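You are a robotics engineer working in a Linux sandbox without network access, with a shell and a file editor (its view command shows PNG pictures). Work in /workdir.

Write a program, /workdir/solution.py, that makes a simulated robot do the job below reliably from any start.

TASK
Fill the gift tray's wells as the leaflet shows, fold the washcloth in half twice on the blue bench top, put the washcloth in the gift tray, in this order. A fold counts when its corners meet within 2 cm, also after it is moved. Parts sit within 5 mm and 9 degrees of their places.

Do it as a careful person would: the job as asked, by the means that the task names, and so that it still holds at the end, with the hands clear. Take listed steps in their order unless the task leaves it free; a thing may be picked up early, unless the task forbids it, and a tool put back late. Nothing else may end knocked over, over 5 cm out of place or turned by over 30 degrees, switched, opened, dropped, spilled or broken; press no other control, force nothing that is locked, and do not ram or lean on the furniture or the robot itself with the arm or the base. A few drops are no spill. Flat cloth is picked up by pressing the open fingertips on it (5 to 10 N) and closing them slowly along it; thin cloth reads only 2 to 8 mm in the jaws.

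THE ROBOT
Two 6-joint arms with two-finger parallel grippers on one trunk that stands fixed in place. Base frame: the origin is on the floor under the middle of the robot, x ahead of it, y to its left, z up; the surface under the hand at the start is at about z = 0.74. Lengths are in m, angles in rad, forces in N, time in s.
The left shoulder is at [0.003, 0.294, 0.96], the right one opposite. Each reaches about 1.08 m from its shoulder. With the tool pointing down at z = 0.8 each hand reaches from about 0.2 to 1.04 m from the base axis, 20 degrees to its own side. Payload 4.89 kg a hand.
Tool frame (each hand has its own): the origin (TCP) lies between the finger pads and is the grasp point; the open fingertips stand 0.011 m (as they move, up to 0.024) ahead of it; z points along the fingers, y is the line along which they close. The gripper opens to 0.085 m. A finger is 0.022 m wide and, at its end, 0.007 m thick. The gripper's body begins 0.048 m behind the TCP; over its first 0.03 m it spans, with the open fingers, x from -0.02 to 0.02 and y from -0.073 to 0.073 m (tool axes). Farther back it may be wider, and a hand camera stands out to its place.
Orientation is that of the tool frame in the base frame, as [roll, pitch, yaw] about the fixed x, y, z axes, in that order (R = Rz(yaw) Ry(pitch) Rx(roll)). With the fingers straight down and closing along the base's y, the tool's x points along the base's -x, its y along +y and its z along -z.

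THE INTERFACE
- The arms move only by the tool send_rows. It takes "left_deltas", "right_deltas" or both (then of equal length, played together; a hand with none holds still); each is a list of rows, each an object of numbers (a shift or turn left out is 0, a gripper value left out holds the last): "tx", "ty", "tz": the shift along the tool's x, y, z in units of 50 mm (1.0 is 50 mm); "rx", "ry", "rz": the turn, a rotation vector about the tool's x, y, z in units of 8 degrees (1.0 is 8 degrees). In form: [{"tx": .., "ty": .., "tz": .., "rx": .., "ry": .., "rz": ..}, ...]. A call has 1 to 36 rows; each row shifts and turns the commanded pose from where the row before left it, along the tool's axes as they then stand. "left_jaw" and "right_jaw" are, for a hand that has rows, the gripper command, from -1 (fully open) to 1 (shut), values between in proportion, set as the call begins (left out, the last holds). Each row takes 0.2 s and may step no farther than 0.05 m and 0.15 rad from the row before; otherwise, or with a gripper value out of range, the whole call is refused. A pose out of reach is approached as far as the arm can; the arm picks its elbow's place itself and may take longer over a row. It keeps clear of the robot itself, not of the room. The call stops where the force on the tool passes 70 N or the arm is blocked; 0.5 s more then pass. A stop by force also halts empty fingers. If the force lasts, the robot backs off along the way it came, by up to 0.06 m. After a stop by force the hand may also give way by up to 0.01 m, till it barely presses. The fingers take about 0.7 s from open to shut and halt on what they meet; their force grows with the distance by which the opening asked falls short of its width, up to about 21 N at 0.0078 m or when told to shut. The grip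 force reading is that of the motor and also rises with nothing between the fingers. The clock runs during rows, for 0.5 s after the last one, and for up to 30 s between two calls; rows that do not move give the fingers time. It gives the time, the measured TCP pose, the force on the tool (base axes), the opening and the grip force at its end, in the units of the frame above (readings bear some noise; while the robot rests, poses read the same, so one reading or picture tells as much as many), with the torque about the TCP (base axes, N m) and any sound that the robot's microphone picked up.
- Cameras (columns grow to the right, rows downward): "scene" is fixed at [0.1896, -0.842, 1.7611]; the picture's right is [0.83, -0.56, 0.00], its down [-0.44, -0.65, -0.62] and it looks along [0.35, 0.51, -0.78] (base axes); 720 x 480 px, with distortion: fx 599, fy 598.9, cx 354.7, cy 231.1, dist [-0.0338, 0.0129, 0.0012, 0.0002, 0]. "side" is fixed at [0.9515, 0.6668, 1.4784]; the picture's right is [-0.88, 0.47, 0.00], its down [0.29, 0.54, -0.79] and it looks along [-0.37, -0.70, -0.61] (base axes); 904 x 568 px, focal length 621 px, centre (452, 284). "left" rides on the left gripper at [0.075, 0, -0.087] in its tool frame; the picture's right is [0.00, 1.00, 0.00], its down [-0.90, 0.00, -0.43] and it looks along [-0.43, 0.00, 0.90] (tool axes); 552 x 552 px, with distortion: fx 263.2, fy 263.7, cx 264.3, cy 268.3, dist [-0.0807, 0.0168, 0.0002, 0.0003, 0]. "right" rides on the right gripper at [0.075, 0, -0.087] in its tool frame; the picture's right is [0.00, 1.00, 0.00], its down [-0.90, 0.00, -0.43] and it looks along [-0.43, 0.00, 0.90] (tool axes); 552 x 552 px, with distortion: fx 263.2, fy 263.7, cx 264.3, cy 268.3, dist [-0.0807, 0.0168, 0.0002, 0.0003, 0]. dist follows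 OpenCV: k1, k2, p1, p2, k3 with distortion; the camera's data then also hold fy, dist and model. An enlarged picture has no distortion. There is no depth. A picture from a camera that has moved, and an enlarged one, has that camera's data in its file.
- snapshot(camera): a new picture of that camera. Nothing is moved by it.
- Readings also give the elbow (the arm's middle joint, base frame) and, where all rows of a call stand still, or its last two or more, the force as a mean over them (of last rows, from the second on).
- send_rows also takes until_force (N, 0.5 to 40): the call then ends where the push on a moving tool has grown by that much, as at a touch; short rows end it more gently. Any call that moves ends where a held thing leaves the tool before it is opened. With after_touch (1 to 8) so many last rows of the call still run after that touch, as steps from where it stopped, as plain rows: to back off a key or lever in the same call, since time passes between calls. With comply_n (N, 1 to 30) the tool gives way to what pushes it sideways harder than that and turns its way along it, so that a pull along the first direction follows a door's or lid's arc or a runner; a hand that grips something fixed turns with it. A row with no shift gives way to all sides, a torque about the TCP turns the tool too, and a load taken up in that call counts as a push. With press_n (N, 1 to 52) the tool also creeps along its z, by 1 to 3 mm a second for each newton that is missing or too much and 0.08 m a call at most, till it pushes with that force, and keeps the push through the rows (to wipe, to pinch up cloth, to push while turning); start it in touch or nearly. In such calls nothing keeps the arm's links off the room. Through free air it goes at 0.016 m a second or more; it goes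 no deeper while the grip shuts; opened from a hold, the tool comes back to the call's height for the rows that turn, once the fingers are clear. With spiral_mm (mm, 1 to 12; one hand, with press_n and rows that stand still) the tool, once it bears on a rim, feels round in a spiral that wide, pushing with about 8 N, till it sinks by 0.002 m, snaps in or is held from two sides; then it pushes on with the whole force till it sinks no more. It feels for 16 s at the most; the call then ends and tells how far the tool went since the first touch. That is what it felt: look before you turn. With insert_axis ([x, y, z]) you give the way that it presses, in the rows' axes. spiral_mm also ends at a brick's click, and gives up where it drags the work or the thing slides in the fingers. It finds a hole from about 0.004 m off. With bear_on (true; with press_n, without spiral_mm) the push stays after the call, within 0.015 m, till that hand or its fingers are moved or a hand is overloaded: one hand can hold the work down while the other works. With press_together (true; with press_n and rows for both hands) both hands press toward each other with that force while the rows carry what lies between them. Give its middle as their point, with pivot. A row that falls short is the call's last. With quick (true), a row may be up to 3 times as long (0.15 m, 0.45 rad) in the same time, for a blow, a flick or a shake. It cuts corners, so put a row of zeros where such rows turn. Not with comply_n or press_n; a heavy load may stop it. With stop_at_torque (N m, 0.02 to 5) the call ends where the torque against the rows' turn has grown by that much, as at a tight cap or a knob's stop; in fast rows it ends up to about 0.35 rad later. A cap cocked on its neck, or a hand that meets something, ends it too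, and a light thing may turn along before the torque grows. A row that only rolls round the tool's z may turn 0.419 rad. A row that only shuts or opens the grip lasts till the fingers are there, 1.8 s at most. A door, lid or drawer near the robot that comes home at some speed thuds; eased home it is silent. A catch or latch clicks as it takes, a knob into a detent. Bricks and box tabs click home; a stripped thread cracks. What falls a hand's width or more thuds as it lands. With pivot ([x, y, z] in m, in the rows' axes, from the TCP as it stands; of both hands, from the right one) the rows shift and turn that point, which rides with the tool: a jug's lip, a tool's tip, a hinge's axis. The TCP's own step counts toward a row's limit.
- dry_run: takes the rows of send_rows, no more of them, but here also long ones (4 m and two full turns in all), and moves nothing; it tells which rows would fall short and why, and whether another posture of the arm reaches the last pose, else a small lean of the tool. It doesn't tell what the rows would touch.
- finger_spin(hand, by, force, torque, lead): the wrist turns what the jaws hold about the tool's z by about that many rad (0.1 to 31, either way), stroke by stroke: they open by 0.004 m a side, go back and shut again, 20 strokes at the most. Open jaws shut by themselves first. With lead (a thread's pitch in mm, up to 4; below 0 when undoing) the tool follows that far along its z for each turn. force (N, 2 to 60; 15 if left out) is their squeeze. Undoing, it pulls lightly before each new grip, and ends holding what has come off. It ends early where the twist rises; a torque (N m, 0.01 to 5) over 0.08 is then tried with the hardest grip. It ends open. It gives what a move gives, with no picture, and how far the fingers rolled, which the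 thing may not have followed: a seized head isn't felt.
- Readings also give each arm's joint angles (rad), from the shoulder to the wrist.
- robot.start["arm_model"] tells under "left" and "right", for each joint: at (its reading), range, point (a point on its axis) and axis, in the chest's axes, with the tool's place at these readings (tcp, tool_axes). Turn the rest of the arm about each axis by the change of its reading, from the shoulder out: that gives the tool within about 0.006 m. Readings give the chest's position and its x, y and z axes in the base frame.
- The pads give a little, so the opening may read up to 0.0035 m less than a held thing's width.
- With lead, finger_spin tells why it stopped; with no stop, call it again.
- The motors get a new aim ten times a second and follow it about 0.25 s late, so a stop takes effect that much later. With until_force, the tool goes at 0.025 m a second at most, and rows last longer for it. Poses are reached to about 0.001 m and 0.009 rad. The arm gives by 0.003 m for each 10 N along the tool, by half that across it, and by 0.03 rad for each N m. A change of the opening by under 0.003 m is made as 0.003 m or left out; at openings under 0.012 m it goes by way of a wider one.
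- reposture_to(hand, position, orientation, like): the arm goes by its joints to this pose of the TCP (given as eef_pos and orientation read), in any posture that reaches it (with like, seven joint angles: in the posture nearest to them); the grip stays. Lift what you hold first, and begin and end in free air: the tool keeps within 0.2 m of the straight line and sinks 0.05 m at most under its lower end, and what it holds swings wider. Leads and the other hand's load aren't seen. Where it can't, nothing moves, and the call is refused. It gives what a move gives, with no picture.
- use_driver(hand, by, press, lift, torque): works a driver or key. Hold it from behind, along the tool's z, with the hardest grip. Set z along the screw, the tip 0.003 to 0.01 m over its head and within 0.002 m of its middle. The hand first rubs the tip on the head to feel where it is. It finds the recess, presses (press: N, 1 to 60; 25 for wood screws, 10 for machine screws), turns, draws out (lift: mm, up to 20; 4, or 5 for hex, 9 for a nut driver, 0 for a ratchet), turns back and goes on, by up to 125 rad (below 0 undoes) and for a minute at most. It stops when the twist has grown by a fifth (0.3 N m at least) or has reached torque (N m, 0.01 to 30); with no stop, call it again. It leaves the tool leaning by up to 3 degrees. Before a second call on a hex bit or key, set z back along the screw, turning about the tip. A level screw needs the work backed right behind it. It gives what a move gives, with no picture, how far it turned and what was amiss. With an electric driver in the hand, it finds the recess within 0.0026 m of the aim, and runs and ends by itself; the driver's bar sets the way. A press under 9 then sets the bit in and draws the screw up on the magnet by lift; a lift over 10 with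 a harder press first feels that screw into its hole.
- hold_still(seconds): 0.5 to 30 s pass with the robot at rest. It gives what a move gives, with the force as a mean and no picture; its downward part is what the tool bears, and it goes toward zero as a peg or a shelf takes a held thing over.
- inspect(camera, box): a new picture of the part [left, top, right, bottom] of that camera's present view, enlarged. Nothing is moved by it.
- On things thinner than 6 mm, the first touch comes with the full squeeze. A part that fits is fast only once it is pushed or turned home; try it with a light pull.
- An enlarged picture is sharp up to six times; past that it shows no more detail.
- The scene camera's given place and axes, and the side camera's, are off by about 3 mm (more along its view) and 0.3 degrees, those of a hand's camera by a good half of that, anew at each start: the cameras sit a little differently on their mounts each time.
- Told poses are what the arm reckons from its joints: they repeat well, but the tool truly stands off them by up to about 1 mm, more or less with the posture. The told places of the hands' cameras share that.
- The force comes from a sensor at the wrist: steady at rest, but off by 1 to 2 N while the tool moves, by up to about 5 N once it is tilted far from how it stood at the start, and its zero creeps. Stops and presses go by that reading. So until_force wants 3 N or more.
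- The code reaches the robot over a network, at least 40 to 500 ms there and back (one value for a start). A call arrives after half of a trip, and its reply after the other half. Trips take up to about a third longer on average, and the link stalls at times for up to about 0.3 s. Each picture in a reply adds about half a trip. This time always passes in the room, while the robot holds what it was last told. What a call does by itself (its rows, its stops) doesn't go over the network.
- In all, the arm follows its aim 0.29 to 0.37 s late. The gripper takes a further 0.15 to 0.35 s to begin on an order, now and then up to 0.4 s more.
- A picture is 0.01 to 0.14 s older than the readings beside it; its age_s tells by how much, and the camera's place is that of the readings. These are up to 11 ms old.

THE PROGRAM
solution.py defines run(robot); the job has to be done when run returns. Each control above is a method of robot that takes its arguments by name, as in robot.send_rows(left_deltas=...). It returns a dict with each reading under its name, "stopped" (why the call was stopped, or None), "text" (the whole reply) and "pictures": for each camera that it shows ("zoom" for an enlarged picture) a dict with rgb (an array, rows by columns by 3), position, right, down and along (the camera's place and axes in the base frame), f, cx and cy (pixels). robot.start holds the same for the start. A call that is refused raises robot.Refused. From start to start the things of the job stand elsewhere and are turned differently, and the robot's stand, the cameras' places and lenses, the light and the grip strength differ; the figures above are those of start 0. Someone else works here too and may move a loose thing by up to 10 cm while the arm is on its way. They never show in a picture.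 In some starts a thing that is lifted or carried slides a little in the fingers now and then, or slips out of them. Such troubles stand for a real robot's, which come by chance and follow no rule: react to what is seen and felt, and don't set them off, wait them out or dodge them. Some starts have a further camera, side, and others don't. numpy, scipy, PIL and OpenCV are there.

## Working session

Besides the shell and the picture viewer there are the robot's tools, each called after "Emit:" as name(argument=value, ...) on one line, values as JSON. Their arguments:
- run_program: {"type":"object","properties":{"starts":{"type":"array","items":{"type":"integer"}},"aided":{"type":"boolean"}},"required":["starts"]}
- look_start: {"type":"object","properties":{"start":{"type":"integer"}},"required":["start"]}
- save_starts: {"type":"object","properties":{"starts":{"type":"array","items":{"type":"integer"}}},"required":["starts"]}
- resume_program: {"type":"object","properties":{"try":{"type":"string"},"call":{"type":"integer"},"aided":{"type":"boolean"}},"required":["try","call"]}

Start 0 reads:
t: 0.0
left_eef_pos: [0.6586, 0.0041, 0.995]
left_orientation: [-3.142, 0.0, 3.141]
left_ft_force: [0.0, 0.0, 0.0]
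left_wrist_torque: [0.0, 0.0, 0.0]
left_finger_gap: 0.0853
left_grasp_force: 0.1
left_joint angles: [0.422, 0.579, 0.0, 1.192, 1.772, 1.571, 0.422]
left_elbow: [0.2689, 0.3179, 1.315]
right_eef_pos: [0.4385, -0.4393, 0.9837]
right_orientation: [-3.142, 0.0, -3.142]
right_ft_force: [0.0, 0.0, 0.0]
right_wrist_torque: [0.0, 0.0, 0.0]
right_finger_gap: 0.0853
right_grasp_force: 0.1
right_joint angles: [-0.414, -0.262, 0.0, 2.211, 1.95, 1.571, -0.414]
right_elbow: [-0.0379, -0.369, 1.3699]
chest position: [0.0001, 0.0, 0.9601]
chest axes: [[1.0, 0.0004, 0.0], [-0.0004, 1.0, 0.0], [0.0, 0.0, 1.0]]
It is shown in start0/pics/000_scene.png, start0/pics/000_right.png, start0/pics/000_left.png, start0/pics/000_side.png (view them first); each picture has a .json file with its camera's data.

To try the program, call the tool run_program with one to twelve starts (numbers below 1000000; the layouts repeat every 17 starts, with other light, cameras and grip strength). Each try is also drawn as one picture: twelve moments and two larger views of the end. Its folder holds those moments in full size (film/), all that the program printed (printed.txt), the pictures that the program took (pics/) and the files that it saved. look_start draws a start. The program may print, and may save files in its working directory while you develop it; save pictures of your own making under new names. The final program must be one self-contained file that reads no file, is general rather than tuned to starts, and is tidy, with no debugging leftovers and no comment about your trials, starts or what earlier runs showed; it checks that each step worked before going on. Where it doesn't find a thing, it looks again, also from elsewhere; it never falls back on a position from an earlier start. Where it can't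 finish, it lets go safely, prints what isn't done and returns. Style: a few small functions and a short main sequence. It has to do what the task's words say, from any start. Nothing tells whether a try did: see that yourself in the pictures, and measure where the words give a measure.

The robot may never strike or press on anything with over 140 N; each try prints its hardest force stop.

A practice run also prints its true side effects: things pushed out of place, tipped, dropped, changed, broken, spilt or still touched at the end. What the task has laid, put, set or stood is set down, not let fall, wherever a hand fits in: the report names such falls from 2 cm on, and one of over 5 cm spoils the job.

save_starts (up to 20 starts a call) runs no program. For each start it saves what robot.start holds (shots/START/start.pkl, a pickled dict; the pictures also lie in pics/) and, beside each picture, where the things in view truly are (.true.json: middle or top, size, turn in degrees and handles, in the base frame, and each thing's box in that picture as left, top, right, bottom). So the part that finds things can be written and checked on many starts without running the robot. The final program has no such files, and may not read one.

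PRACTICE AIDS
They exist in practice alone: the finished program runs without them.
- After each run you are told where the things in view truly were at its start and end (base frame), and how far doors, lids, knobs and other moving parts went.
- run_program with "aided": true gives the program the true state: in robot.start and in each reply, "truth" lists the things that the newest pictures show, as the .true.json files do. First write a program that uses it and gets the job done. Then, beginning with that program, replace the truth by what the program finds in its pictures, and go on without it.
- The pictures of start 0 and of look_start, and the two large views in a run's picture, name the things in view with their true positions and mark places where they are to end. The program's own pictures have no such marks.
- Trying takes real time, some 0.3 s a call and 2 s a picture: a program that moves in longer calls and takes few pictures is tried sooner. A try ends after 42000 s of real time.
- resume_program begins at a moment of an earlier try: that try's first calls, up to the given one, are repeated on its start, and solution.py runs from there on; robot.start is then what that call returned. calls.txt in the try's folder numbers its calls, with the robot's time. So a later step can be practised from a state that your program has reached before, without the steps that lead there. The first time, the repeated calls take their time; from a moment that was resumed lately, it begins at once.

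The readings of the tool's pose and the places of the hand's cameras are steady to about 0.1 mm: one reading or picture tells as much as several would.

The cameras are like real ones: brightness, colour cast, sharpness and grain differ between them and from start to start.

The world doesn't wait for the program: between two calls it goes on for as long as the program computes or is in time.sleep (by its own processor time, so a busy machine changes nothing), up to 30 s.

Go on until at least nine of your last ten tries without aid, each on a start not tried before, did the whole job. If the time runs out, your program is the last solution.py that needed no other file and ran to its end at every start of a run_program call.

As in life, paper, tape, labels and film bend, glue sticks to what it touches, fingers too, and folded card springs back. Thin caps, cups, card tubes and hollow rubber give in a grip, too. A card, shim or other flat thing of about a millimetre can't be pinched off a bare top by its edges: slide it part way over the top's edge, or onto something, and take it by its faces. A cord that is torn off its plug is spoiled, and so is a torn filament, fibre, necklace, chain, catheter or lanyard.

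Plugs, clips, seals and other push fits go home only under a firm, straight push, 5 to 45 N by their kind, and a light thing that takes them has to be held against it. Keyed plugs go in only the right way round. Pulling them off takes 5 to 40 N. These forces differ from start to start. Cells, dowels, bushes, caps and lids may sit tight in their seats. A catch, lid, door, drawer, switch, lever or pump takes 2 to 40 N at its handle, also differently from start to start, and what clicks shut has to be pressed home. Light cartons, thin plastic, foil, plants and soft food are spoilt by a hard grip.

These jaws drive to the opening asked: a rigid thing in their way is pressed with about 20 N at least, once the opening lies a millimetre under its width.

```bash
cd /workdir; ls -laR . | head -50; cat start0/pics/*.json | head -150; python3 -c "import cv2, numpy, scipy; print(cv2.__version__, numpy.__version__, scipy.__version__)"; nproc; free -g
```

```text
.:
total 16
drwxr-xr-x  4 agent agent 4096 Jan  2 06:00 .
drwxr-xr-x 22 root  root  4096 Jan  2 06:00 ..
drwxr-xr-x  2 agent agent 4096 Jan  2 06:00 pics
drwxr-xr-x  3 agent agent 4096 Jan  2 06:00 start0

./pics:
total 8
drwxr-xr-x 2 agent agent 4096 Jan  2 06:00 .
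drwxr-xr-x 4 agent agent 4096 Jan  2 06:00 ..

./start0:
total 12
drwxr-xr-x 3 agent agent 4096 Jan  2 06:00 .
drwxr-xr-x 4 agent agent 4096 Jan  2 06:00 ..
drwxr-xr-x 2 agent agent 4096 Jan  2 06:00 pics

./start0/pics:
total 1876
drwxr-xr-x 2 agent agent   4096 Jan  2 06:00 .
drwxr-xr-x 3 agent agent   4096 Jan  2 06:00 ..
-rw-r--r-- 1 agent agent    274 Jan  1  1970 000_left.json
-rw-r--r-- 1 agent agent 383318 Jan  1  1970 000_left.png
-rw-r--r-- 1 agent agent    275 Jan  1  1970 000_right.json
-rw-r--r-- 1 agent agent 310317 Jan  1  1970 000_right.png
-rw-r--r-- 1 agent agent    275 Jan  1  1970 000_scene.json
-rw-r--r-- 1 agent agent 538316 Jan  1  1970 000_scene.png
-rw-r--r-- 1 agent agent    196 Jan  1  1970 000_side.json
-rw-r--r-- 1 agent agent 656181 Jan  1  1970 000_side.png
{"position": [0.5853, 0.0039, 1.0812], "right": [-0.0018, 1.0, -0.0004], "down": [0.9034, 0.0018, 0.4288], "along": [0.4288, 0.0003, -0.9034], "f": 263.2, "cx": 264.3, "cy": 268.3, "fy": 263.7, "dist": [-0.0807, 0.0168, 0.0002, 0.0003, 0], "model": "radial", "age_s": 0.033}{"position": [0.3639, -0.4398, 1.071], "right": [-0.0009, 1.0, -0.0014], "down": [0.9029, 0.0015, 0.4299], "along": [0.4299, -0.0009, -0.9029], "f": 263.2, "cx": 264.3, "cy": 268.3, "fy": 263.7, "dist": [-0.0807, 0.0168, 0.0002, 0.0003, 0], "model": "radial", "age_s": 0.043}{"position": [0.1896, -0.842, 1.7611], "right": [0.8305, -0.557, 0.0], "down": [-0.4372, -0.6519, -0.6196], "along": [0.3451, 0.5146, -0.7849], "f": 599.0, "cx": 354.7, "cy": 231.1, "fy": 598.9, "dist": [-0.0338, 0.0129, 0.0012, 0.0002, 0], "model": "radial", "age_s": 0.036}{"position": [0.9515, 0.6668, 1.4784], "right": [-0.8827, 0.47, 0.0], "down": [0.2862, 0.5375, -0.7932], "along": [-0.3728, -0.7002, -0.6089], "f": 621.2, "cx": 452.0, "cy": 284.0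, "age_s": 0.022}4.12.0 2.3.5 1.16.1
2
               total        used        free      shared  buff/cache   available
Mem:               3           0           3           0           0           3
Swap:              0           0           0
```

View /workdir/start0/pics/000_scene.png

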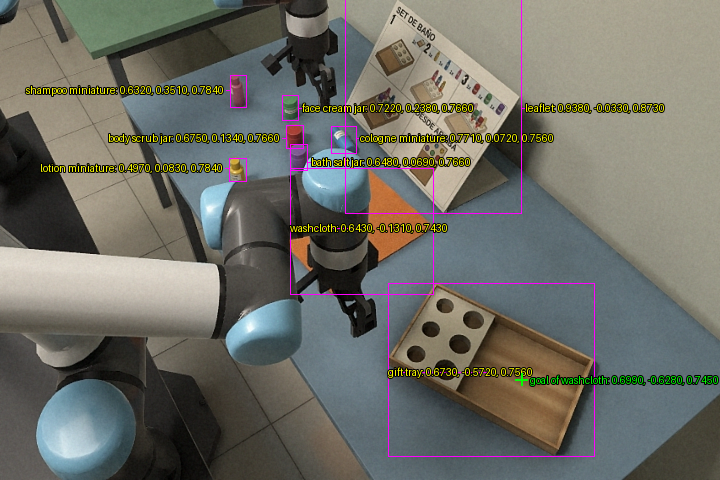

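View /workdir/start0/pics/000_side.png

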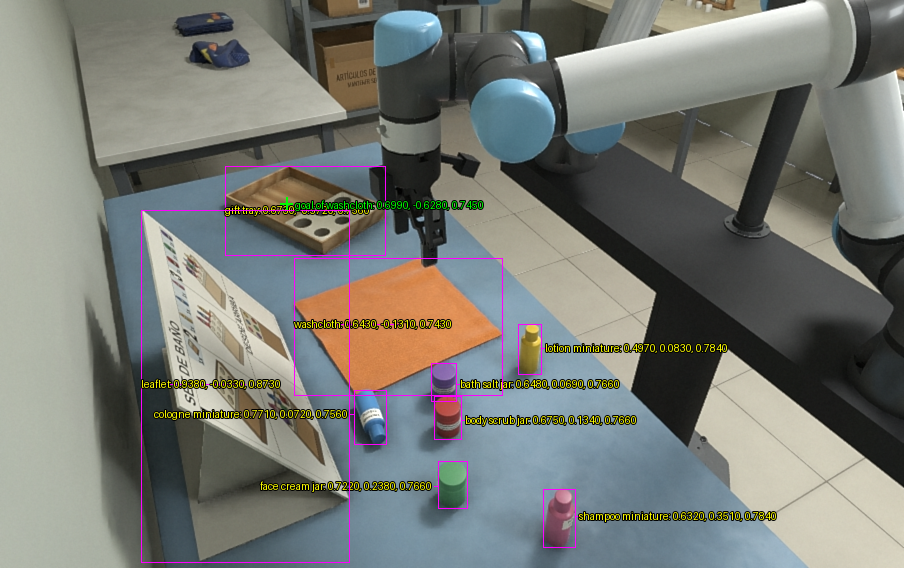

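View /workdir/start0/pics/000_left.png

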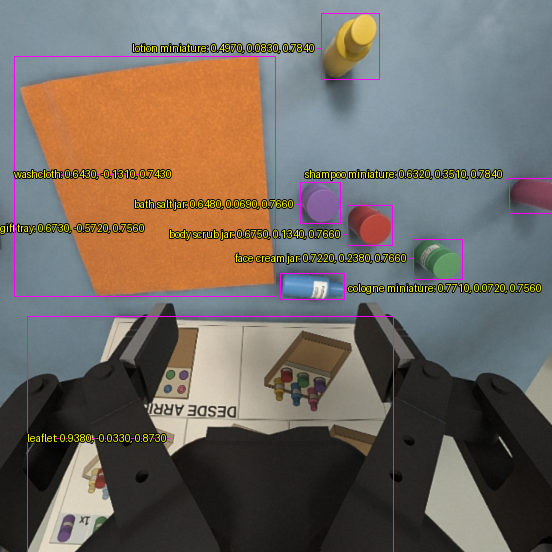

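View /workdir/start0/pics/000_right.png

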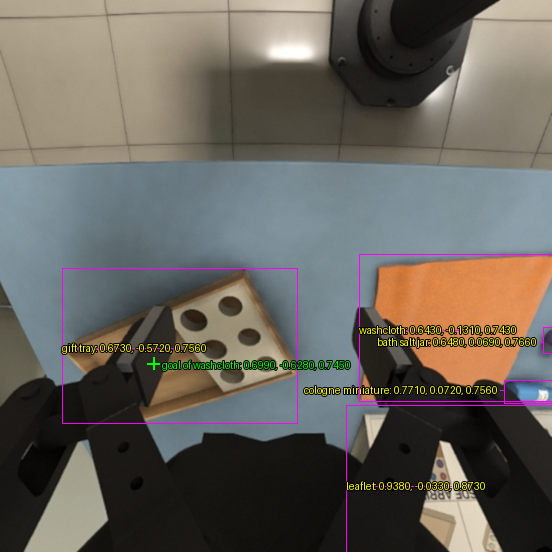

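Emit:
save_starts(starts=[0,1,2,3,4,5,6,7,8,9,10,11,12,13,14,15,16])

```text
shots/0: start.pkl, pics/000_scene.true.json, pics/000_right.true.json, pics/000_left.true.json, pics/000_side.true.json
shots/1: start.pkl, pics/000_scene.true.json, pics/000_right.true.json, pics/000_left.true.json, pics/000_side.true.json
shots/2: start.pkl, pics/000_scene.true.json, pics/000_right.true.json, pics/000_left.true.json, pics/000_side.true.json
shots/3: start.pkl, pics/000_scene.true.json, pics/000_right.true.json, pics/000_left.true.json, pics/000_side.true.json
shots/4: start.pkl, pics/000_scene.true.json, pics/000_right.true.json, pics/000_left.true.json, pics/000_side.true.json
shots/5: start.pkl, pics/000_scene.true.json, pics/000_right.true.json, pics/000_left.true.json, pics/000_side.true.json
shots/6: start.pkl, pics/000_scene.true.json, pics/000_right.true.json, pics/000_left.true.json, pics/000_side.true.json
shots/7: start.pkl, pics/000_scene.true.json, pics/000_right.true.json, pics/000_left.true.json, pics/000_side.true.json
shots/8: start.pkl, pics/000_scene.true.json, pics/000_right.true.json, pics/000_left.true.json, pics/000_side.true.json
shots/9: start.pkl, pics/000_scene.true.json, pics/000_right.true.json, pics/000_left.true.json, pics/000_side.true.json
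shots/10: start.pkl, pics/000_scene.true.json, pics/000_right.true.json, pics/000_left.true.json, pics/000_side.true.json
shots/11: start.pkl, pics/000_scene.true.json, pics/000_right.true.json, pics/000_left.true.json, pics/000_side.true.json
shots/12: start.pkl, pics/000_scene.true.json, pics/000_right.true.json, pics/000_left.true.json, pics/000_side.true.json
shots/13: start.pkl, pics/000_scene.true.json, pics/000_right.true.json, pics/000_left.true.json, pics/000_side.true.json
shots/14: start.pkl, pics/000_scene.true.json, pics/000_right.true.json, pics/000_left.true.json, pics/000_side.true.json
shots/15: start.pkl, pics/000_scene.true.json, pics/000_right.true.json, pics/000_left.true.json, pics/000_side.true.json
shots/16: start.pkl, pics/000_scene.true.json, pics/000_right.true.json, pics/000_left.true.json, pics/000_side.true.json
```

```bash
cd /workdir; ls -R shots/0; cat shots/0/pics/000_scene.true.json; python3 -c "
import pickle
d=pickle.load(open('shots/0/start.pkl','rb'))
for k,v in d.items():
    if k=='pictures':
        for c,p in v.items(): print(c,{a:(b if a!='rgb' else b.shape) for a,b in p.items()})
    else: print(k,':',v)
"
```

```text
shots/0:
pics
start.pkl

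shots/0/pics:
000_left.json
000_left.png
000_left.true.json
000_right.json
000_right.png
000_right.true.json
000_scene.json
000_scene.png
000_scene.true.json
000_side.json
000_side.png
000_side.true.json
{"time_s": 0.0, "things": [{"name": "gift tray", "centre": [0.673, -0.572, 0.756], "size": [0.19, 0.32, 0.032], "yaw": 25.0, "tilt": 0, "foot_top_z": [0.74, 0.772], "box": [388, 283, 594, 456]}, {"name": "shampoo miniature", "centre": [0.632, 0.351, 0.784], "size": [0.032, 0.032, 0.088], "yaw": -135.0, "tilt": 0, "foot_top_z": [0.74, 0.828], "box": [230, 75, 246, 107]}, {"name": "cologne miniature", "centre": [0.771, 0.072, 0.756], "size": [0.032, 0.032, 0.088], "yaw": -7.0, "tilt": 90, "foot_top_z": [0.737, 0.775], "box": [331, 126, 356, 153]}, {"name": "lotion miniature", "centre": [0.497, 0.083, 0.784], "size": [0.032, 0.032, 0.088], "yaw": -68.0, "tilt": 0, "foot_top_z": [0.74, 0.828], "box": [229, 158, 246, 181]}, {"name": "bath salt jar", "centre": [0.648, 0.069, 0.766], "size": [0.038, 0.038, 0.052], "yaw": 149.0, "tilt": 0, "foot_top_z": [0.74, 0.792], "box": [290, 144, 307, 170]}, {"name": "face cream jar", "centre": [0.722, 0.238, 0.766], "size": [0.038, 0.038, 0.052], "yaw": -10.0, "tilt": 0, "foot_top_z": [0.74, 0.792], "box": [282, 95, 298, 120]}, {"name": "body scrub jar", "centre": [0.675, 0.134, 0.766], "size": [0.038, 0.038, 0.052], "yaw": 168.0, "tilt": 0, "foot_top_z": [0.74, 0.792], "box": [286, 125, 303, 148]}, {"name": "washcloth", "centre": [0.643, -0.131, 0.743], "corners": [[0.495, -0.004, 0.743], [0.516, -0.278, 0.743], [0.793, -0.258, 0.743], [0.772, 0.018, 0.744]], "top_z": 0.748, "own_corners": [[0.495, -0.004, 0.743], [0.516, -0.278, 0.743], [0.793, -0.258, 0.743], [0.772, 0.018, 0.744]], "lies_open": 1.0, "box": [290, 168, 433, 294]}, {"name":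 "blue bench top", "top": [0.73, -0.15, 0.74], "size": [1.38, 0.68], "yaw": 90.0}, {"name": "gift tray", "top": [0.699, -0.628, 0.745], "size": [0.18, 0.185], "yaw": 25.0}, {"name": "leaflet", "centre": [0.938, -0.033, 0.873], "size": [0.42, 0.193, 0.265], "yaw": -92.0, "tilt": 0, "foot_top_z": [0.74, 1.005], "box": [345, -1, 521, 213]}]}stopped : None
text : t: 0.0
left_eef_pos: [0.6586, 0.0041, 0.995]
left_orientation: [-3.142, 0.0, 3.141]
left_ft_force: [0.0, 0.0, 0.0]
left_wrist_torque: [0.0, 0.0, 0.0]
left_finger_gap: 0.0853
left_grasp_force: 0.1
left_joint angles: [0.422, 0.579, 0.0, 1.192, 1.772, 1.571, 0.422]
left_elbow: [0.2689, 0.3179, 1.315]
right_eef_pos: [0.4385, -0.4393, 0.9837]
right_orientation: [-3.142, 0.0, -3.142]
right_ft_force: [0.0, 0.0, 0.0]
right_wrist_torque: [0.0, 0.0, 0.0]
right_finger_gap: 0.0853
right_grasp_force: 0.1
right_joint angles: [-0.414, -0.262, 0.0, 2.211, 1.95, 1.571, -0.414]
right_elbow: [-0.0379, -0.369, 1.3699]
chest position: [0.0001, 0.0, 0.9601]
chest axes: [[1.0, 0.0004, 0.0], [-0.0004, 1.0, 0.0], [0.0, 0.0, 1.0]]
t : 0.0
left_eef_pos : [0.6586, 0.0041, 0.995]
left_orientation : [-3.142, 0.0, 3.141]
left_ft_force : [0.0, 0.0, 0.0]
left_wrist_torque : [0.0, 0.0, 0.0]
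left_finger_gap : 0.0853
left_grasp_force : 0.1
left_joint angles : [0.422, 0.579, 0.0, 1.192, 1.772, 1.571, 0.422]
left_elbow : [0.2689, 0.3179, 1.315]
right_eef_pos : [0.4385, -0.4393, 0.9837]
right_orientation : [-3.142, 0.0, -3.142]
right_ft_force : [0.0, 0.0, 0.0]
right_wrist_torque : [0.0, 0.0, 0.0]
right_finger_gap : 0.0853
right_grasp_force : 0.1
right_joint angles : [-0.414, -0.262, 0.0, 2.211, 1.95, 1.571, -0.414]
right_elbow : [-0.0379, -0.369, 1.3699]
chest position : [0.0001, 0.0, 0.9601]
chest axes : [[1.0, 0.0004, 0.0], [-0.0004, 1.0, 0.0], [0.0, 0.0, 1.0]]
scene {'position': array([ 0.1896, -0.842 ,  1.7611]), 'right': array([ 0.8305, -0.557 ,  0.    ]), 'down': array([-0.4372, -0.6519, -0.6196]), 'along': array([ 0.3451,  0.5146, -0.7849]), 'f': 599.0, 'cx': 354.7, 'cy': 231.1, 'fy': 598.9, 'dist': array([-0.0338,  0.0129,  0.0012,  0.0002,  0.    ]), 'model': 'radial', 'age_s': 0.036, 'rgb': (480, 720, 3)}
right {'position': array([ 0.3639, -0.4398,  1.071 ]), 'right': array([-9.0e-04,  1.0e+00, -1.4e-03]), 'down': array([0.9029, 0.0015, 0.4299]), 'along': array([ 4.299e-01, -9.000e-04, -9.029e-01]), 'f': 263.2, 'cx': 264.3, 'cy': 268.3, 'fy': 263.7, 'dist': array([-0.0807,  0.0168,  0.0002,  0.0003,  0.    ]), 'model': 'radial', 'age_s': 0.043, 'rgb': (552, 552, 3)}
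left {'position': array([0.5853, 0.0039, 1.0812]), 'right': array([-1.8e-03,  1.0e+00, -4.0e-04]), 'down': array([0.9034, 0.0018, 0.4288]), 'along': array([ 4.288e-01,  3.000e-04, -9.034e-01]), 'f': 263.2, 'cx': 264.3, 'cy': 268.3, 'fy': 263.7, 'dist': array([-0.0807,  0.0168,  0.0002,  0.0003,  0.    ]), 'model': 'radial', 'age_s': 0.033, 'rgb': (552, 552, 3)}
side {'position': array([0.9515, 0.6668, 1.4784]), 'right': array([-0.8827,  0.47  ,  0.    ]), 'down': array([ 0.2862,  0.5375, -0.7932]), 'along': array([-0.3728, -0.7002, -0.6089]), 'f': 621.2, 'cx': 452.0, 'cy': 284.0, 'age_s': 0.022, 'rgb': (568, 904, 3)}
arm_model : {'left': {'at': [0.42272, 0.57997, 0.0, 1.19276, 1.77203, 1.57115, 0.42307], 'range': [[-2.96706, 2.96706], [-1.65806, 1.95477], [0.0, 0.0], [0.03491, 2.86234], [-1.15192, 4.76475], [-2.96706, 2.96706], [-3.05433, 3.05433]], 'point': [[0.06, 0.42, 0.0], [0.0034, 0.2941, 0.0], [0.0034, 0.2941, 0.0], [0.2696, 0.3181, 0.3555], [0.6198, 0.1606, 0.2769], [0.5677, 0.0447, 0.2769], [0.6589, 0.0038, 0.1768]], 'axis': [[0.0, 0.0, -1.0], [0.4102, 0.912, 0.0], [0.0, 0.0, 0.0], [0.4102, 0.912, 0.0], [-0.4102, -0.912, 0.0], [0.912, -0.4102, -0.0007], [0.0006, -0.0006, 1.0]], 'slides': [False, False, False, False, False, False, False], 'tcp': [0.6588, 0.0039, 0.0347], 'tool_axes': [[-1.0, -0.0004, 0.0006], [-0.0004, 1.0, 0.0006], [-0.0006, 0.0006, -1.0]]}, 'right': {'at': [-0.41364, -0.2625, 0.0, 2.21186, 1.95023, 1.57062, -0.41329], 'range': [[-2.96706, 2.96706], [-1.65806, 1.95477], [0.0, 0.0], [0.03491, 2.86234], [-1.15192, 4.76475], [-2.96706, 2.96706], [-3.05433, 3.05433]], 'point': [[0.06, -0.42, 0.0], [0.1155, -0.2936, 0.0], [0.1155, -0.2936, 0.0], [-0.0382, -0.3693, 0.4104], [0.2954, -0.5157, 0.2655], [0.3464, -0.3994, 0.2655], [0.4381, -0.4396, 0.1656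]], 'axis': [[0.0, 0.0, 1.0], [0.4019, 0.9157, 0.0], [0.0, 0.0, 0.0], [0.4019, 0.9157, 0.0], [-0.4019, -0.9157, 0.0], [-0.9157, 0.4019, -0.0009], [0.0009, -0.0002, -1.0]], 'slides': [False, False, False, False, False, False, False], 'tcp': [0.4382, -0.4396, 0.0236], 'tool_axes': [[-1.0, 0.0002, -0.0009], [0.0002, 1.0, -0.0002], [0.0009, -0.0002, -1.0]]}}
```

```bash
cd /workdir; mkdir -p dev; python3 - <<'E'
import pickle, json, glob, numpy as np, cv2
for s in range(17):
    d=pickle.load(open(f'shots/{s}/start.pkl','rb'))
    th={}
    for f in glob.glob(f'shots/{s}/pics/*.true.json'):
        for t in json.load(open(f))['things']:
            key=t['name']+('_top' if 'top' in t and t['name']=='gift tray' else '')
            th[key]=t
    print('=====',s,list(d['pictures']),d['left_eef_pos'],d['right_eef_pos'],d['chest position'],d['pictures']['scene']['position'])
    for k,t in th.items():
        if k=='washcloth': print('  ',k,t['centre'],t['corners'],t['top_z'])
        else: print('  ',k,t.get('centre',t.get('top')),t['size'],t['yaw'],t.get('tilt'))
E
```

```text
===== 0 ['scene', 'right', 'left', 'side'] [0.6586, 0.0041, 0.995] [0.4385, -0.4393, 0.9837] [0.0001, 0.0, 0.9601] [ 0.1896 -0.842   1.7611]
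   gift tray [0.673, -0.572, 0.756] [0.19, 0.32, 0.032] 25.0 0
   shampoo miniature [0.632, 0.351, 0.784] [0.032, 0.032, 0.088] -135.0 0
   cologne miniature [0.771, 0.072, 0.756] [0.032, 0.032, 0.088] -7.0 90
   lotion miniature [0.497, 0.083, 0.784] [0.032, 0.032, 0.088] -68.0 0
   bath salt jar [0.648, 0.069, 0.766] [0.038, 0.038, 0.052] 149.0 0
   face cream jar [0.722, 0.238, 0.766] [0.038, 0.038, 0.052] -10.0 0
   body scrub jar [0.675, 0.134, 0.766] [0.038, 0.038, 0.052] 168.0 0
   washcloth [0.643, -0.131, 0.743] [[0.495, -0.004, 0.743], [0.516, -0.278, 0.743], [0.793, -0.258, 0.743], [0.772, 0.018, 0.744]] 0.748
   blue bench top [0.73, -0.15, 0.74] [1.38, 0.68] 90.0 None
   gift tray_top [0.699, -0.628, 0.745] [0.18, 0.185] 25.0 None
   leaflet [0.938, -0.033, 0.873] [0.42, 0.193, 0.265] -92.0 0
===== 1 ['scene', 'right', 'left', 'side'] [0.5494, 0.1083, 1.0399] [0.641, -0.4151, 1.0191] [-0.0001, -0.0001, 0.9601] [0.9782 0.6393 1.5748]
   gift tray [0.78, -0.505, 0.756] [0.19, 0.32, 0.032] -100.0 0
   shampoo miniature [0.709, 0.177, 0.784] [0.032, 0.032, 0.088] 104.0 0
   cologne miniature [0.691, 0.349, 0.784] [0.032, 0.032, 0.088] -42.0 0
   lotion miniature [0.584, 0.061, 0.784] [0.032, 0.032, 0.088] -156.0 0
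   bath salt jar [0.656, 0.1, 0.766] [0.038, 0.038, 0.052] -91.0 0
   face cream jar [0.538, 0.153, 0.766] [0.038, 0.038, 0.052] -90.0 0
   body scrub jar [0.904, 0.225, 0.766] [0.038, 0.038, 0.052] 43.0 0
   washcloth [0.71, -0.12, 0.743] [[0.546, -0.015, 0.743], [0.604, -0.284, 0.743], [0.876, -0.227, 0.743], [0.819, 0.045, 0.744]] 0.748
   blue bench top [0.83, -0.15, 0.74] [1.38, 0.68] 90.0 None
   gift tray_top [0.719, -0.494, 0.745] [0.18, 0.185] -100.0 None
===== 2 ['scene', 'right', 'left', 'side'] [0.693, 0.2474, 1.0315] [0.5752, -0.2773, 1.0527] [0.0, -0.0001, 0.9598] [ 0.3081 -1.3155  1.6199]
   gift tray [0.778, -0.476, 0.756] [0.19, 0.32, 0.032] 66.0 0
   shampoo miniature [0.955, 0.212, 0.784] [0.032, 0.032, 0.088] 68.0 0
   cologne miniature [0.854, 0.271, 0.784] [0.032, 0.032, 0.088] -150.0 0
   lotion miniature [0.699, 0.347, 0.784] [0.032, 0.032, 0.088] -135.0 0
   bath salt jar [0.549, 0.309, 0.766] [0.038, 0.038, 0.052] 131.0 0
   face cream jar [0.774, 0.167, 0.766] [0.038, 0.038, 0.052] 0.0 0
   body scrub jar [0.627, 0.411, 0.766] [0.038, 0.038, 0.052] -1.0 0
   washcloth [0.773, -0.045, 0.743] [[0.606, 0.054, 0.743], [0.673, -0.212, 0.743], [0.943, -0.146, 0.743], [0.876, 0.124, 0.744]] 0.748
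   blue bench top [0.83, -0.05, 0.74] [1.38, 0.68] 90.0 None
   gift tray_top [0.836, -0.501, 0.745] [0.18, 0.185] 66.0 None
===== 3 ['scene', 'right', 'left', 'side'] [0.5789, 0.2712, 1.0352] [0.6585, -0.271, 1.0598] [-0.0001, 0.0001, 0.96] [ 0.0019 -0.7298  1.4374]
   gift tray [0.762, -0.426, 0.756] [0.19, 0.32, 0.032] 42.0 0
   shampoo miniature [0.946, 0.25, 0.784] [0.032, 0.032, 0.088] 91.0 0
   cologne miniature [0.695, 0.367, 0.784] [0.032, 0.032, 0.088] -143.0 0
   lotion miniature [0.68, 0.201, 0.784] [0.032, 0.032, 0.088] 59.0 0
   bath salt jar [0.617, 0.42, 0.766] [0.038, 0.038, 0.052] 10.0 0
   face cream jar [0.741, 0.289, 0.766] [0.038, 0.038, 0.052] -21.0 0
   body scrub jar [0.883, 0.451, 0.766] [0.038, 0.038, 0.052] 89.0 0
   washcloth [0.746, 0.0, 0.743] [[0.593, 0.12, 0.743], [0.626, -0.153, 0.743], [0.901, -0.121, 0.743], [0.869, 0.154, 0.744]] 0.748
   blue bench top [0.88, 0.0, 0.74] [1.38, 0.68] 90.0 None
   gift tray_top [0.804, -0.472, 0.745] [0.18, 0.185] 42.0 None
===== 4 ['scene', 'right', 'left', 'side'] [0.5555, 0.2406, 1.0765] [0.6549, -0.3156, 1.0889] [-0.0, 0.0, 0.9599] [0.3447 0.913  1.9957]
   gift tray [0.747, -0.436, 0.756] [0.19, 0.32, 0.032] -83.0 0
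   shampoo miniature [0.529, 0.3, 0.784] [0.032, 0.032, 0.088] -137.0 0
   cologne miniature [0.714, 0.325, 0.784] [0.032, 0.032, 0.088] 45.0 0
   lotion miniature [0.569, 0.429, 0.784] [0.032, 0.032, 0.088] -84.0 0
   bath salt jar [0.608, 0.309, 0.766] [0.038, 0.038, 0.052] -20.0 0
   face cream jar [0.708, 0.516, 0.766] [0.038, 0.038, 0.052] -34.0 0
   body scrub jar [0.579, 0.492, 0.766] [0.038, 0.038, 0.052] -85.0 0
   washcloth [0.697, 0.028, 0.743] [[0.554, -0.104, 0.743], [0.832, -0.116, 0.743], [0.843, 0.162, 0.744], [0.564, 0.171, 0.743]] 0.748
   blue bench top [0.83, 0.05, 0.74] [1.38, 0.68] 90.0 None
   gift tray_top [0.685, -0.443, 0.745] [0.18, 0.185] -83.0 None
===== 5 ['scene', 'right', 'left', 'side'] [0.7077, 0.3432, 0.998] [0.568, -0.2202, 1.0765] [-0.0001, 0.0001, 0.96] [ 0.8299 -0.669   1.6792]
   gift tray [0.721, -0.317, 0.756] [0.19, 0.32, 0.032] 160.0 0
   shampoo miniature [0.721, 0.446, 0.784] [0.032, 0.032, 0.088] -158.0 0
   cologne miniature [0.555, 0.502, 0.784] [0.032, 0.032, 0.088] 98.0 0
   lotion miniature [0.519, 0.376, 0.784] [0.032, 0.032, 0.088] 71.0 0
   bath salt jar [0.761, 0.519, 0.766] [0.038, 0.038, 0.052] 39.0 0
   face cream jar [0.777, 0.374, 0.766] [0.038, 0.038, 0.052] -28.0 0
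   body scrub jar [0.668, 0.298, 0.766] [0.038, 0.038, 0.052] -84.0 0
   washcloth [0.731, 0.076, 0.743] [[0.584, 0.203, 0.743], [0.603, -0.071, 0.743], [0.88, -0.053, 0.743], [0.862, 0.224, 0.744]] 0.748
   blue bench top [0.83, 0.05, 0.74] [1.38, 0.68] 90.0 None
   gift tray_top [0.742, -0.258, 0.745] [0.18, 0.185] 160.0 None
===== 6 ['scene', 'right', 'left', 'side'] [0.407, 0.5797, 1.0738] [0.517, -0.3397, 1.0541] [-0.0, 0.0001, 0.9601] [ 0.3705 -0.6033  1.8597]
   gift tray [0.799, -0.458, 0.756] [0.19, 0.32, 0.032] 30.0 0
   shampoo miniature [0.809, 0.125, 0.784] [0.032, 0.032, 0.088] -178.0 0
   cologne miniature [0.814, 0.287, 0.784] [0.032, 0.032, 0.088] 95.0 0
   lotion miniature [0.911, 0.268, 0.784] [0.032, 0.032, 0.088] -105.0 0
   bath salt jar [0.822, 0.43, 0.766] [0.038, 0.038, 0.052] -20.0 0
   face cream jar [0.831, 0.227, 0.766] [0.038, 0.038, 0.052] 171.0 0
   body scrub jar [0.643, 0.106, 0.766] [0.038, 0.038, 0.052] 123.0 0
   washcloth [0.81, -0.07, 0.743] [[0.646, 0.035, 0.743], [0.704, -0.234, 0.743], [0.976, -0.177, 0.743], [0.919, 0.095, 0.744]] 0.748
   blue bench top [0.93, -0.1, 0.74] [1.38, 0.68] 90.0 None
   gift tray_top [0.831, -0.512, 0.745] [0.18, 0.185] 30.0 None
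===== 7 ['scene', 'right', 'left', 'side'] [0.5841, 0.252, 1.0171] [0.5749, -0.2317, 1.0011] [0.0, -0.0, 0.9602] [ 0.3685 -0.8493  1.9259]
   gift tray [0.835, -0.302, 0.756] [0.19, 0.32, 0.032] 77.0 0
   shampoo miniature [0.804, 0.331, 0.784] [0.032, 0.032, 0.088] -96.0 0
   cologne miniature [0.844, 0.239, 0.784] [0.032, 0.032, 0.088] -106.0 0
   lotion miniature [0.661, 0.295, 0.784] [0.032, 0.032, 0.088] -179.0 0
   bath salt jar [0.688, 0.369, 0.766] [0.038, 0.038, 0.052] -107.0 0
   face cream jar [0.723, 0.512, 0.766] [0.038, 0.038, 0.052] -85.0 0
   body scrub jar [0.694, 0.439, 0.766] [0.038, 0.038, 0.052] 29.0 0
   washcloth [0.825, 0.083, 0.743] [[0.669, 0.199, 0.743], [0.71, -0.073, 0.743], [0.984, -0.033, 0.743], [0.942, 0.242, 0.744]] 0.749
   blue bench top [0.93, 0.0, 0.74] [1.38, 0.68] 90.0 None
   gift tray_top [0.896, -0.316, 0.745] [0.18, 0.185] 77.0 None
===== 8 ['scene', 'right', 'left', 'side'] [0.5467, 0.1251, 1.0867] [0.5527, -0.3908, 1.0192] [-0.0002, -0.0003, 0.9599] [1.0318 0.4731 1.7008]
   gift tray [0.706, -0.44, 0.756] [0.19, 0.32, 0.032] -43.0 0
   shampoo miniature [0.738, 0.401, 0.784] [0.032, 0.032, 0.088] 89.0 0
   cologne miniature [0.535, 0.064, 0.784] [0.032, 0.032, 0.088] 117.0 0
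   lotion miniature [0.666, 0.13, 0.784] [0.032, 0.032, 0.088] -119.0 0
   bath salt jar [0.575, 0.144, 0.766] [0.038, 0.038, 0.052] -24.0 0
   face cream jar [0.71, 0.213, 0.766] [0.038, 0.038, 0.052] 80.0 0
   body scrub jar [0.568, 0.243, 0.766] [0.038, 0.038, 0.052] -158.0 0
   washcloth [0.711, -0.096, 0.743] [[0.534, -0.012, 0.743], [0.626, -0.271, 0.743], [0.888, -0.181, 0.743], [0.797, 0.082, 0.744]] 0.748
   blue bench top [0.83, -0.1, 0.74] [1.38, 0.68] 90.0 None
   gift tray_top [0.664, -0.485, 0.745] [0.18, 0.185] -43.0 None
===== 9 ['scene', 'right', 'left', 'side'] [0.7166, 0.2966, 1.0097] [0.6459, -0.3158, 1.031] [-0.0001, -0.0001, 0.9601] [ 1.0507 -0.7245  1.6759]
   gift tray [0.778, -0.426, 0.756] [0.19, 0.32, 0.032] 157.0 0
   shampoo miniature [0.754, 0.16, 0.784] [0.032, 0.032, 0.088] -80.0 0
   cologne miniature [0.655, 0.146, 0.784] [0.032, 0.032, 0.088] -110.0 0
   lotion miniature [0.75, 0.28, 0.784] [0.032, 0.032, 0.088] 57.0 0
   bath salt jar [0.828, 0.281, 0.766] [0.038, 0.038, 0.052] -17.0 0
   face cream jar [0.631, 0.215, 0.766] [0.038, 0.038, 0.052] 175.0 0
   body scrub jar [0.573, 0.426, 0.766] [0.038, 0.038, 0.052] 56.0 0
   washcloth [0.71, -0.02, 0.743] [[0.546, 0.086, 0.743], [0.604, -0.183, 0.743], [0.876, -0.127, 0.743], [0.819, 0.145, 0.744]] 0.748
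   blue bench top [0.83, -0.05, 0.74] [1.38, 0.68] 90.0 None
   gift tray_top [0.802, -0.368, 0.745] [0.18, 0.185] 157.0 None
===== 10 ['scene', 'right', 'left', 'side'] [0.6372, 0.3217, 1.0348] [0.5252, -0.1959, 1.0821] [-0.0001, -0.0001, 0.9601] [0.9756 0.6221 1.6037]
   gift tray [0.587, -0.38, 0.756] [0.19, 0.32, 0.032] -8.0 0
   shampoo miniature [0.877, 0.333, 0.784] [0.032, 0.032, 0.088] -30.0 0
   cologne miniature [0.728, 0.356, 0.784] [0.032, 0.032, 0.088] -122.0 0
   lotion miniature [0.518, 0.384, 0.784] [0.032, 0.032, 0.088] 87.0 0
   bath salt jar [0.816, 0.424, 0.766] [0.038, 0.038, 0.052] -155.0 0
   face cream jar [0.683, 0.494, 0.766] [0.038, 0.038, 0.052] 22.0 0
   body scrub jar [0.673, 0.246, 0.766] [0.038, 0.038, 0.052] -43.0 0
   washcloth [0.598, -0.007, 0.743] [[0.433, 0.096, 0.743], [0.495, -0.172, 0.743], [0.766, -0.111, 0.743], [0.704, 0.16, 0.744]] 0.748
   blue bench top [0.73, 0.0, 0.74] [1.38, 0.68] 90.0 None
   gift tray_top [0.578, -0.442, 0.745] [0.18, 0.185] -8.0 None
   leaflet [0.883, 0.017, 0.873] [0.42, 0.193, 0.265] -89.0 0
===== 11 ['scene', 'right', 'left', 'side'] [0.5318, 0.3201, 1.0299] [0.5607, -0.2562, 1.0488] [-0.0001, 0.0001, 0.9599] [0.3242 1.0254 1.8549]
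   gift tray [0.814, -0.359, 0.756] [0.19, 0.32, 0.032] -53.0 0
   shampoo miniature [0.696, 0.26, 0.784] [0.032, 0.032, 0.088] -87.0 0
   cologne miniature [0.802, 0.494, 0.784] [0.032, 0.032, 0.088] 107.0 0
   lotion miniature [0.642, 0.313, 0.784] [0.032, 0.032, 0.088] 68.0 0
   bath salt jar [0.851, 0.314, 0.766] [0.038, 0.038, 0.052] -19.0 0
   face cream jar [0.774, 0.28, 0.766] [0.038, 0.038, 0.052] 162.0 0
   body scrub jar [0.886, 0.389, 0.766] [0.038, 0.038, 0.052] 17.0 0
   washcloth [0.713, 0.058, 0.743] [[0.559, 0.177, 0.743], [0.593, -0.096, 0.743], [0.869, -0.063, 0.743], [0.836, 0.213, 0.744]] 0.748
   blue bench top [0.88, 0.05, 0.74] [1.38, 0.68] 90.0 None
   gift tray_top [0.765, -0.397, 0.745] [0.18, 0.185] -53.0 None
===== 12 ['scene', 'right', 'left', 'side'] [0.5477, 0.1197, 1.0702] [0.5348, -0.3499, 1.0321] [-0.0, 0.0, 0.9601] [ 1.0293 -0.59    1.7665]
   gift tray [0.675, -0.471, 0.756] [0.19, 0.32, 0.032] 136.0 0
   shampoo miniature [0.815, 0.19, 0.784] [0.032, 0.032, 0.088] -142.0 0
   cologne miniature [0.799, 0.383, 0.784] [0.032, 0.032, 0.088] -73.0 0
   lotion miniature [0.642, 0.342, 0.784] [0.032, 0.032, 0.088] -166.0 0
   bath salt jar [0.608, 0.147, 0.766] [0.038, 0.038, 0.052] -112.0 0
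   face cream jar [0.538, 0.314, 0.766] [0.038, 0.038, 0.052] 57.0 0
   body scrub jar [0.781, 0.255, 0.766] [0.038, 0.038, 0.052] 7.0 0
   washcloth [0.704, -0.021, 0.743] [[0.539, 0.082, 0.743], [0.6, -0.186, 0.743], [0.871, -0.126, 0.743], [0.811, 0.146, 0.744]] 0.748
   blue bench top [0.78, -0.1, 0.74] [1.38, 0.68] 90.0 None
   gift tray_top [0.718, -0.426, 0.745] [0.18, 0.185] 136.0 None
===== 13 ['scene', 'right', 'left', 'side'] [0.5947, 0.0714, 1.0051] [0.4861, -0.3864, 0.9973] [-0.0, 0.0, 0.96] [-0.1345 -1.0364  2.3415]
   gift tray [0.752, -0.517, 0.756] [0.19, 0.32, 0.032] -168.0 0
   shampoo miniature [0.747, 0.212, 0.784] [0.032, 0.032, 0.088] -40.0 0
   cologne miniature [0.855, 0.144, 0.784] [0.032, 0.032, 0.088] 28.0 0
   lotion miniature [0.675, 0.137, 0.784] [0.032, 0.032, 0.088] 100.0 0
   bath salt jar [0.574, 0.087, 0.766] [0.038, 0.038, 0.052] -29.0 0
   face cream jar [0.629, 0.209, 0.766] [0.038, 0.038, 0.052] 112.0 0
   body scrub jar [0.543, 0.257, 0.766] [0.038, 0.038, 0.052] -51.0 0
   washcloth [0.661, -0.12, 0.743] [[0.496, -0.014, 0.743], [0.554, -0.283, 0.743], [0.826, -0.227, 0.743], [0.769, 0.045, 0.744]] 0.748
   blue bench top [0.78, -0.15, 0.74] [1.38, 0.68] 90.0 None
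   gift tray_top [0.739, -0.456, 0.745] [0.18, 0.185] -168.0 None
===== 14 ['scene', 'right', 'left', 'side'] [0.6969, 0.3087, 1.0294] [0.5917, -0.336, 1.0261] [-0.0, 0.0001, 0.9599] [ 0.7514 -0.9041  1.5525]
   gift tray [0.76, -0.403, 0.756] [0.19, 0.32, 0.032] 143.0 0
   shampoo miniature [0.617, 0.394, 0.784] [0.032, 0.032, 0.088] 83.0 0
   cologne miniature [0.852, 0.345, 0.784] [0.032, 0.032, 0.088] -88.0 0
   lotion miniature [0.957, 0.147, 0.784] [0.032, 0.032, 0.088] -55.0 0
   bath salt jar [0.785, 0.18, 0.766] [0.038, 0.038, 0.052] 62.0 0
   face cream jar [0.62, 0.162, 0.766] [0.038, 0.038, 0.052] 1.0 0
   body scrub jar [0.644, 0.261, 0.766] [0.038, 0.038, 0.052] 109.0 0
   washcloth [0.712, -0.013, 0.743] [[0.549, 0.093, 0.743], [0.606, -0.176, 0.743], [0.878, -0.12, 0.743], [0.821, 0.152, 0.744]] 0.748
   blue bench top [0.88, -0.05, 0.74] [1.38, 0.68] 90.0 None
   gift tray_top [0.798, -0.354, 0.745] [0.18, 0.185] 143.0 None
===== 15 ['scene', 'right', 'left', 'side'] [0.5403, 0.1493, 1.0169] [0.6909, -0.3856, 0.9966] [-0.0, 0.0, 0.9601] [0.4526 0.7224 1.4905]
   gift tray [0.805, -0.43, 0.756] [0.19, 0.32, 0.032] 172.0 0
   shampoo miniature [0.689, 0.249, 0.784] [0.032, 0.032, 0.088] -13.0 0
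   cologne miniature [0.76, 0.185, 0.784] [0.032, 0.032, 0.088] -43.0 0
   lotion miniature [0.72, 0.352, 0.784] [0.032, 0.032, 0.088] -45.0 0
   bath salt jar [0.59, 0.273, 0.766] [0.038, 0.038, 0.052] -119.0 0
   face cream jar [0.944, 0.354, 0.766] [0.038, 0.038, 0.052] 53.0 0
   body scrub jar [0.634, 0.34, 0.766] [0.038, 0.038, 0.052] -2.0 0
   washcloth [0.76, -0.02, 0.743] [[0.596, 0.085, 0.743], [0.654, -0.184, 0.743], [0.926, -0.127, 0.743], [0.869, 0.145, 0.744]] 0.748
   blue bench top [0.88, -0.05, 0.74] [1.38, 0.68] 90.0 None
   gift tray_top [0.814, -0.368, 0.745] [0.18, 0.185] 172.0 None
===== 16 ['scene', 'right', 'left', 'side'] [0.6221, 0.296, 1.0531] [0.5065, -0.2395, 1.0887] [-0.0, -0.0001, 0.96] [ 0.7554 -0.741   1.698 ]
   gift tray [0.788, -0.347, 0.756] [0.19, 0.32, 0.032] -49.0 0
   shampoo miniature [0.78, 0.277, 0.784] [0.032, 0.032, 0.088] 165.0 0
   cologne miniature [0.588, 0.336, 0.784] [0.032, 0.032, 0.088] -143.0 0
   lotion miniature [0.608, 0.485, 0.784] [0.032, 0.032, 0.088] 52.0 0
   bath salt jar [0.699, 0.426, 0.766] [0.038, 0.038, 0.052] 80.0 0
   face cream jar [0.792, 0.413, 0.766] [0.038, 0.038, 0.052] 43.0 0
   body scrub jar [0.903, 0.329, 0.766] [0.038, 0.038, 0.052] -131.0 0
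   washcloth [0.784, 0.036, 0.743] [[0.621, 0.142, 0.743], [0.678, -0.127, 0.743], [0.95, -0.071, 0.743], [0.893, 0.201, 0.744]] 0.748
   blue bench top [0.88, 0.05, 0.74] [1.38, 0.68] 90.0 None
   gift tray_top [0.741, -0.388, 0.745] [0.18, 0.185] -49.0 None
```

```bash
cd /workdir; python3 - <<'E'
import pickle, json, glob, numpy as np, cv2
ims=[]
for s in range(17):
    d=pickle.load(open(f'shots/{s}/start.pkl','rb'))
    im=d['pictures']['scene']['rgb'][:,:,::-1].copy()
    print(im.shape, {c:p['rgb'].shape for c,p in d['pictures'].items()})
    im=cv2.resize(im,(720,480))
    cv2.putText(im,str(s),(10,30),0,1,(0,255,255),2)
    ims.append(im)
ims.append(ims[0]*0)
for k in range(3):
    a=ims[6*k:6*k+6]
    cv2.imwrite(f'dev/scenes{k}.png',np.vstack([np.hstack(a[0:2]),np.hstack(a[2:4]),np.hstack(a[4:6])]))
E
```

```text
(480, 720, 3) {'scene': (480, 720, 3), 'right': (552, 552, 3), 'left': (552, 552, 3), 'side': (568, 904, 3)}
(480, 720, 3) {'scene': (480, 720, 3), 'right': (552, 552, 3), 'left': (552, 552, 3), 'side': (568, 904, 3)}
(480, 720, 3) {'scene': (480, 720, 3), 'right': (552, 552, 3), 'left': (552, 552, 3), 'side': (568, 904, 3)}
(480, 720, 3) {'scene': (480, 720, 3), 'right': (552, 552, 3), 'left': (552, 552, 3), 'side': (568, 904, 3)}
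(480, 720, 3) {'scene': (480, 720, 3), 'right': (552, 552, 3), 'left': (552, 552, 3), 'side': (568, 904, 3)}
(480, 720, 3) {'scene': (480, 720, 3), 'right': (552, 552, 3), 'left': (552, 552, 3), 'side': (568, 904, 3)}
(480, 720, 3) {'scene': (480, 720, 3), 'right': (552, 552, 3), 'left': (552, 552, 3), 'side': (568, 904, 3)}
(480, 720, 3) {'scene': (480, 720, 3), 'right': (552, 552, 3), 'left': (552, 552, 3), 'side': (568, 904, 3)}
(480, 720, 3) {'scene': (480, 720, 3), 'right': (552, 552, 3), 'left': (552, 552, 3), 'side': (568, 904, 3)}
(480, 720, 3) {'scene': (480, 720, 3), 'right': (552, 552, 3), 'left': (552, 552, 3), 'side': (568, 904, 3)}
(480, 720, 3) {'scene': (480, 720, 3), 'right': (552, 552, 3), 'left': (552, 552, 3), 'side': (568, 904, 3)}
(480, 720, 3) {'scene': (480, 720, 3), 'right': (552, 552, 3), 'left': (552, 552, 3), 'side': (568, 904, 3)}
(480, 720, 3) {'scene': (480, 720, 3), 'right': (552, 552, 3), 'left': (552, 552, 3), 'side': (568, 904, 3)}
(480, 720, 3) {'scene': (480, 720, 3), 'right': (552, 552, 3), 'left': (552, 552, 3), 'side': (568, 904, 3)}
(480, 720, 3) {'scene': (480, 720, 3), 'right': (552, 552, 3), 'left': (552, 552, 3), 'side': (568, 904, 3)}
(480, 720, 3) {'scene': (480, 720, 3), 'right': (552, 552, 3), 'left': (552, 552, 3), 'side': (568, 904, 3)}
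(480, 720, 3) {'scene': (480, 720, 3), 'right': (552, 552, 3), 'left': (552, 552, 3), 'side': (568, 904, 3)}
```

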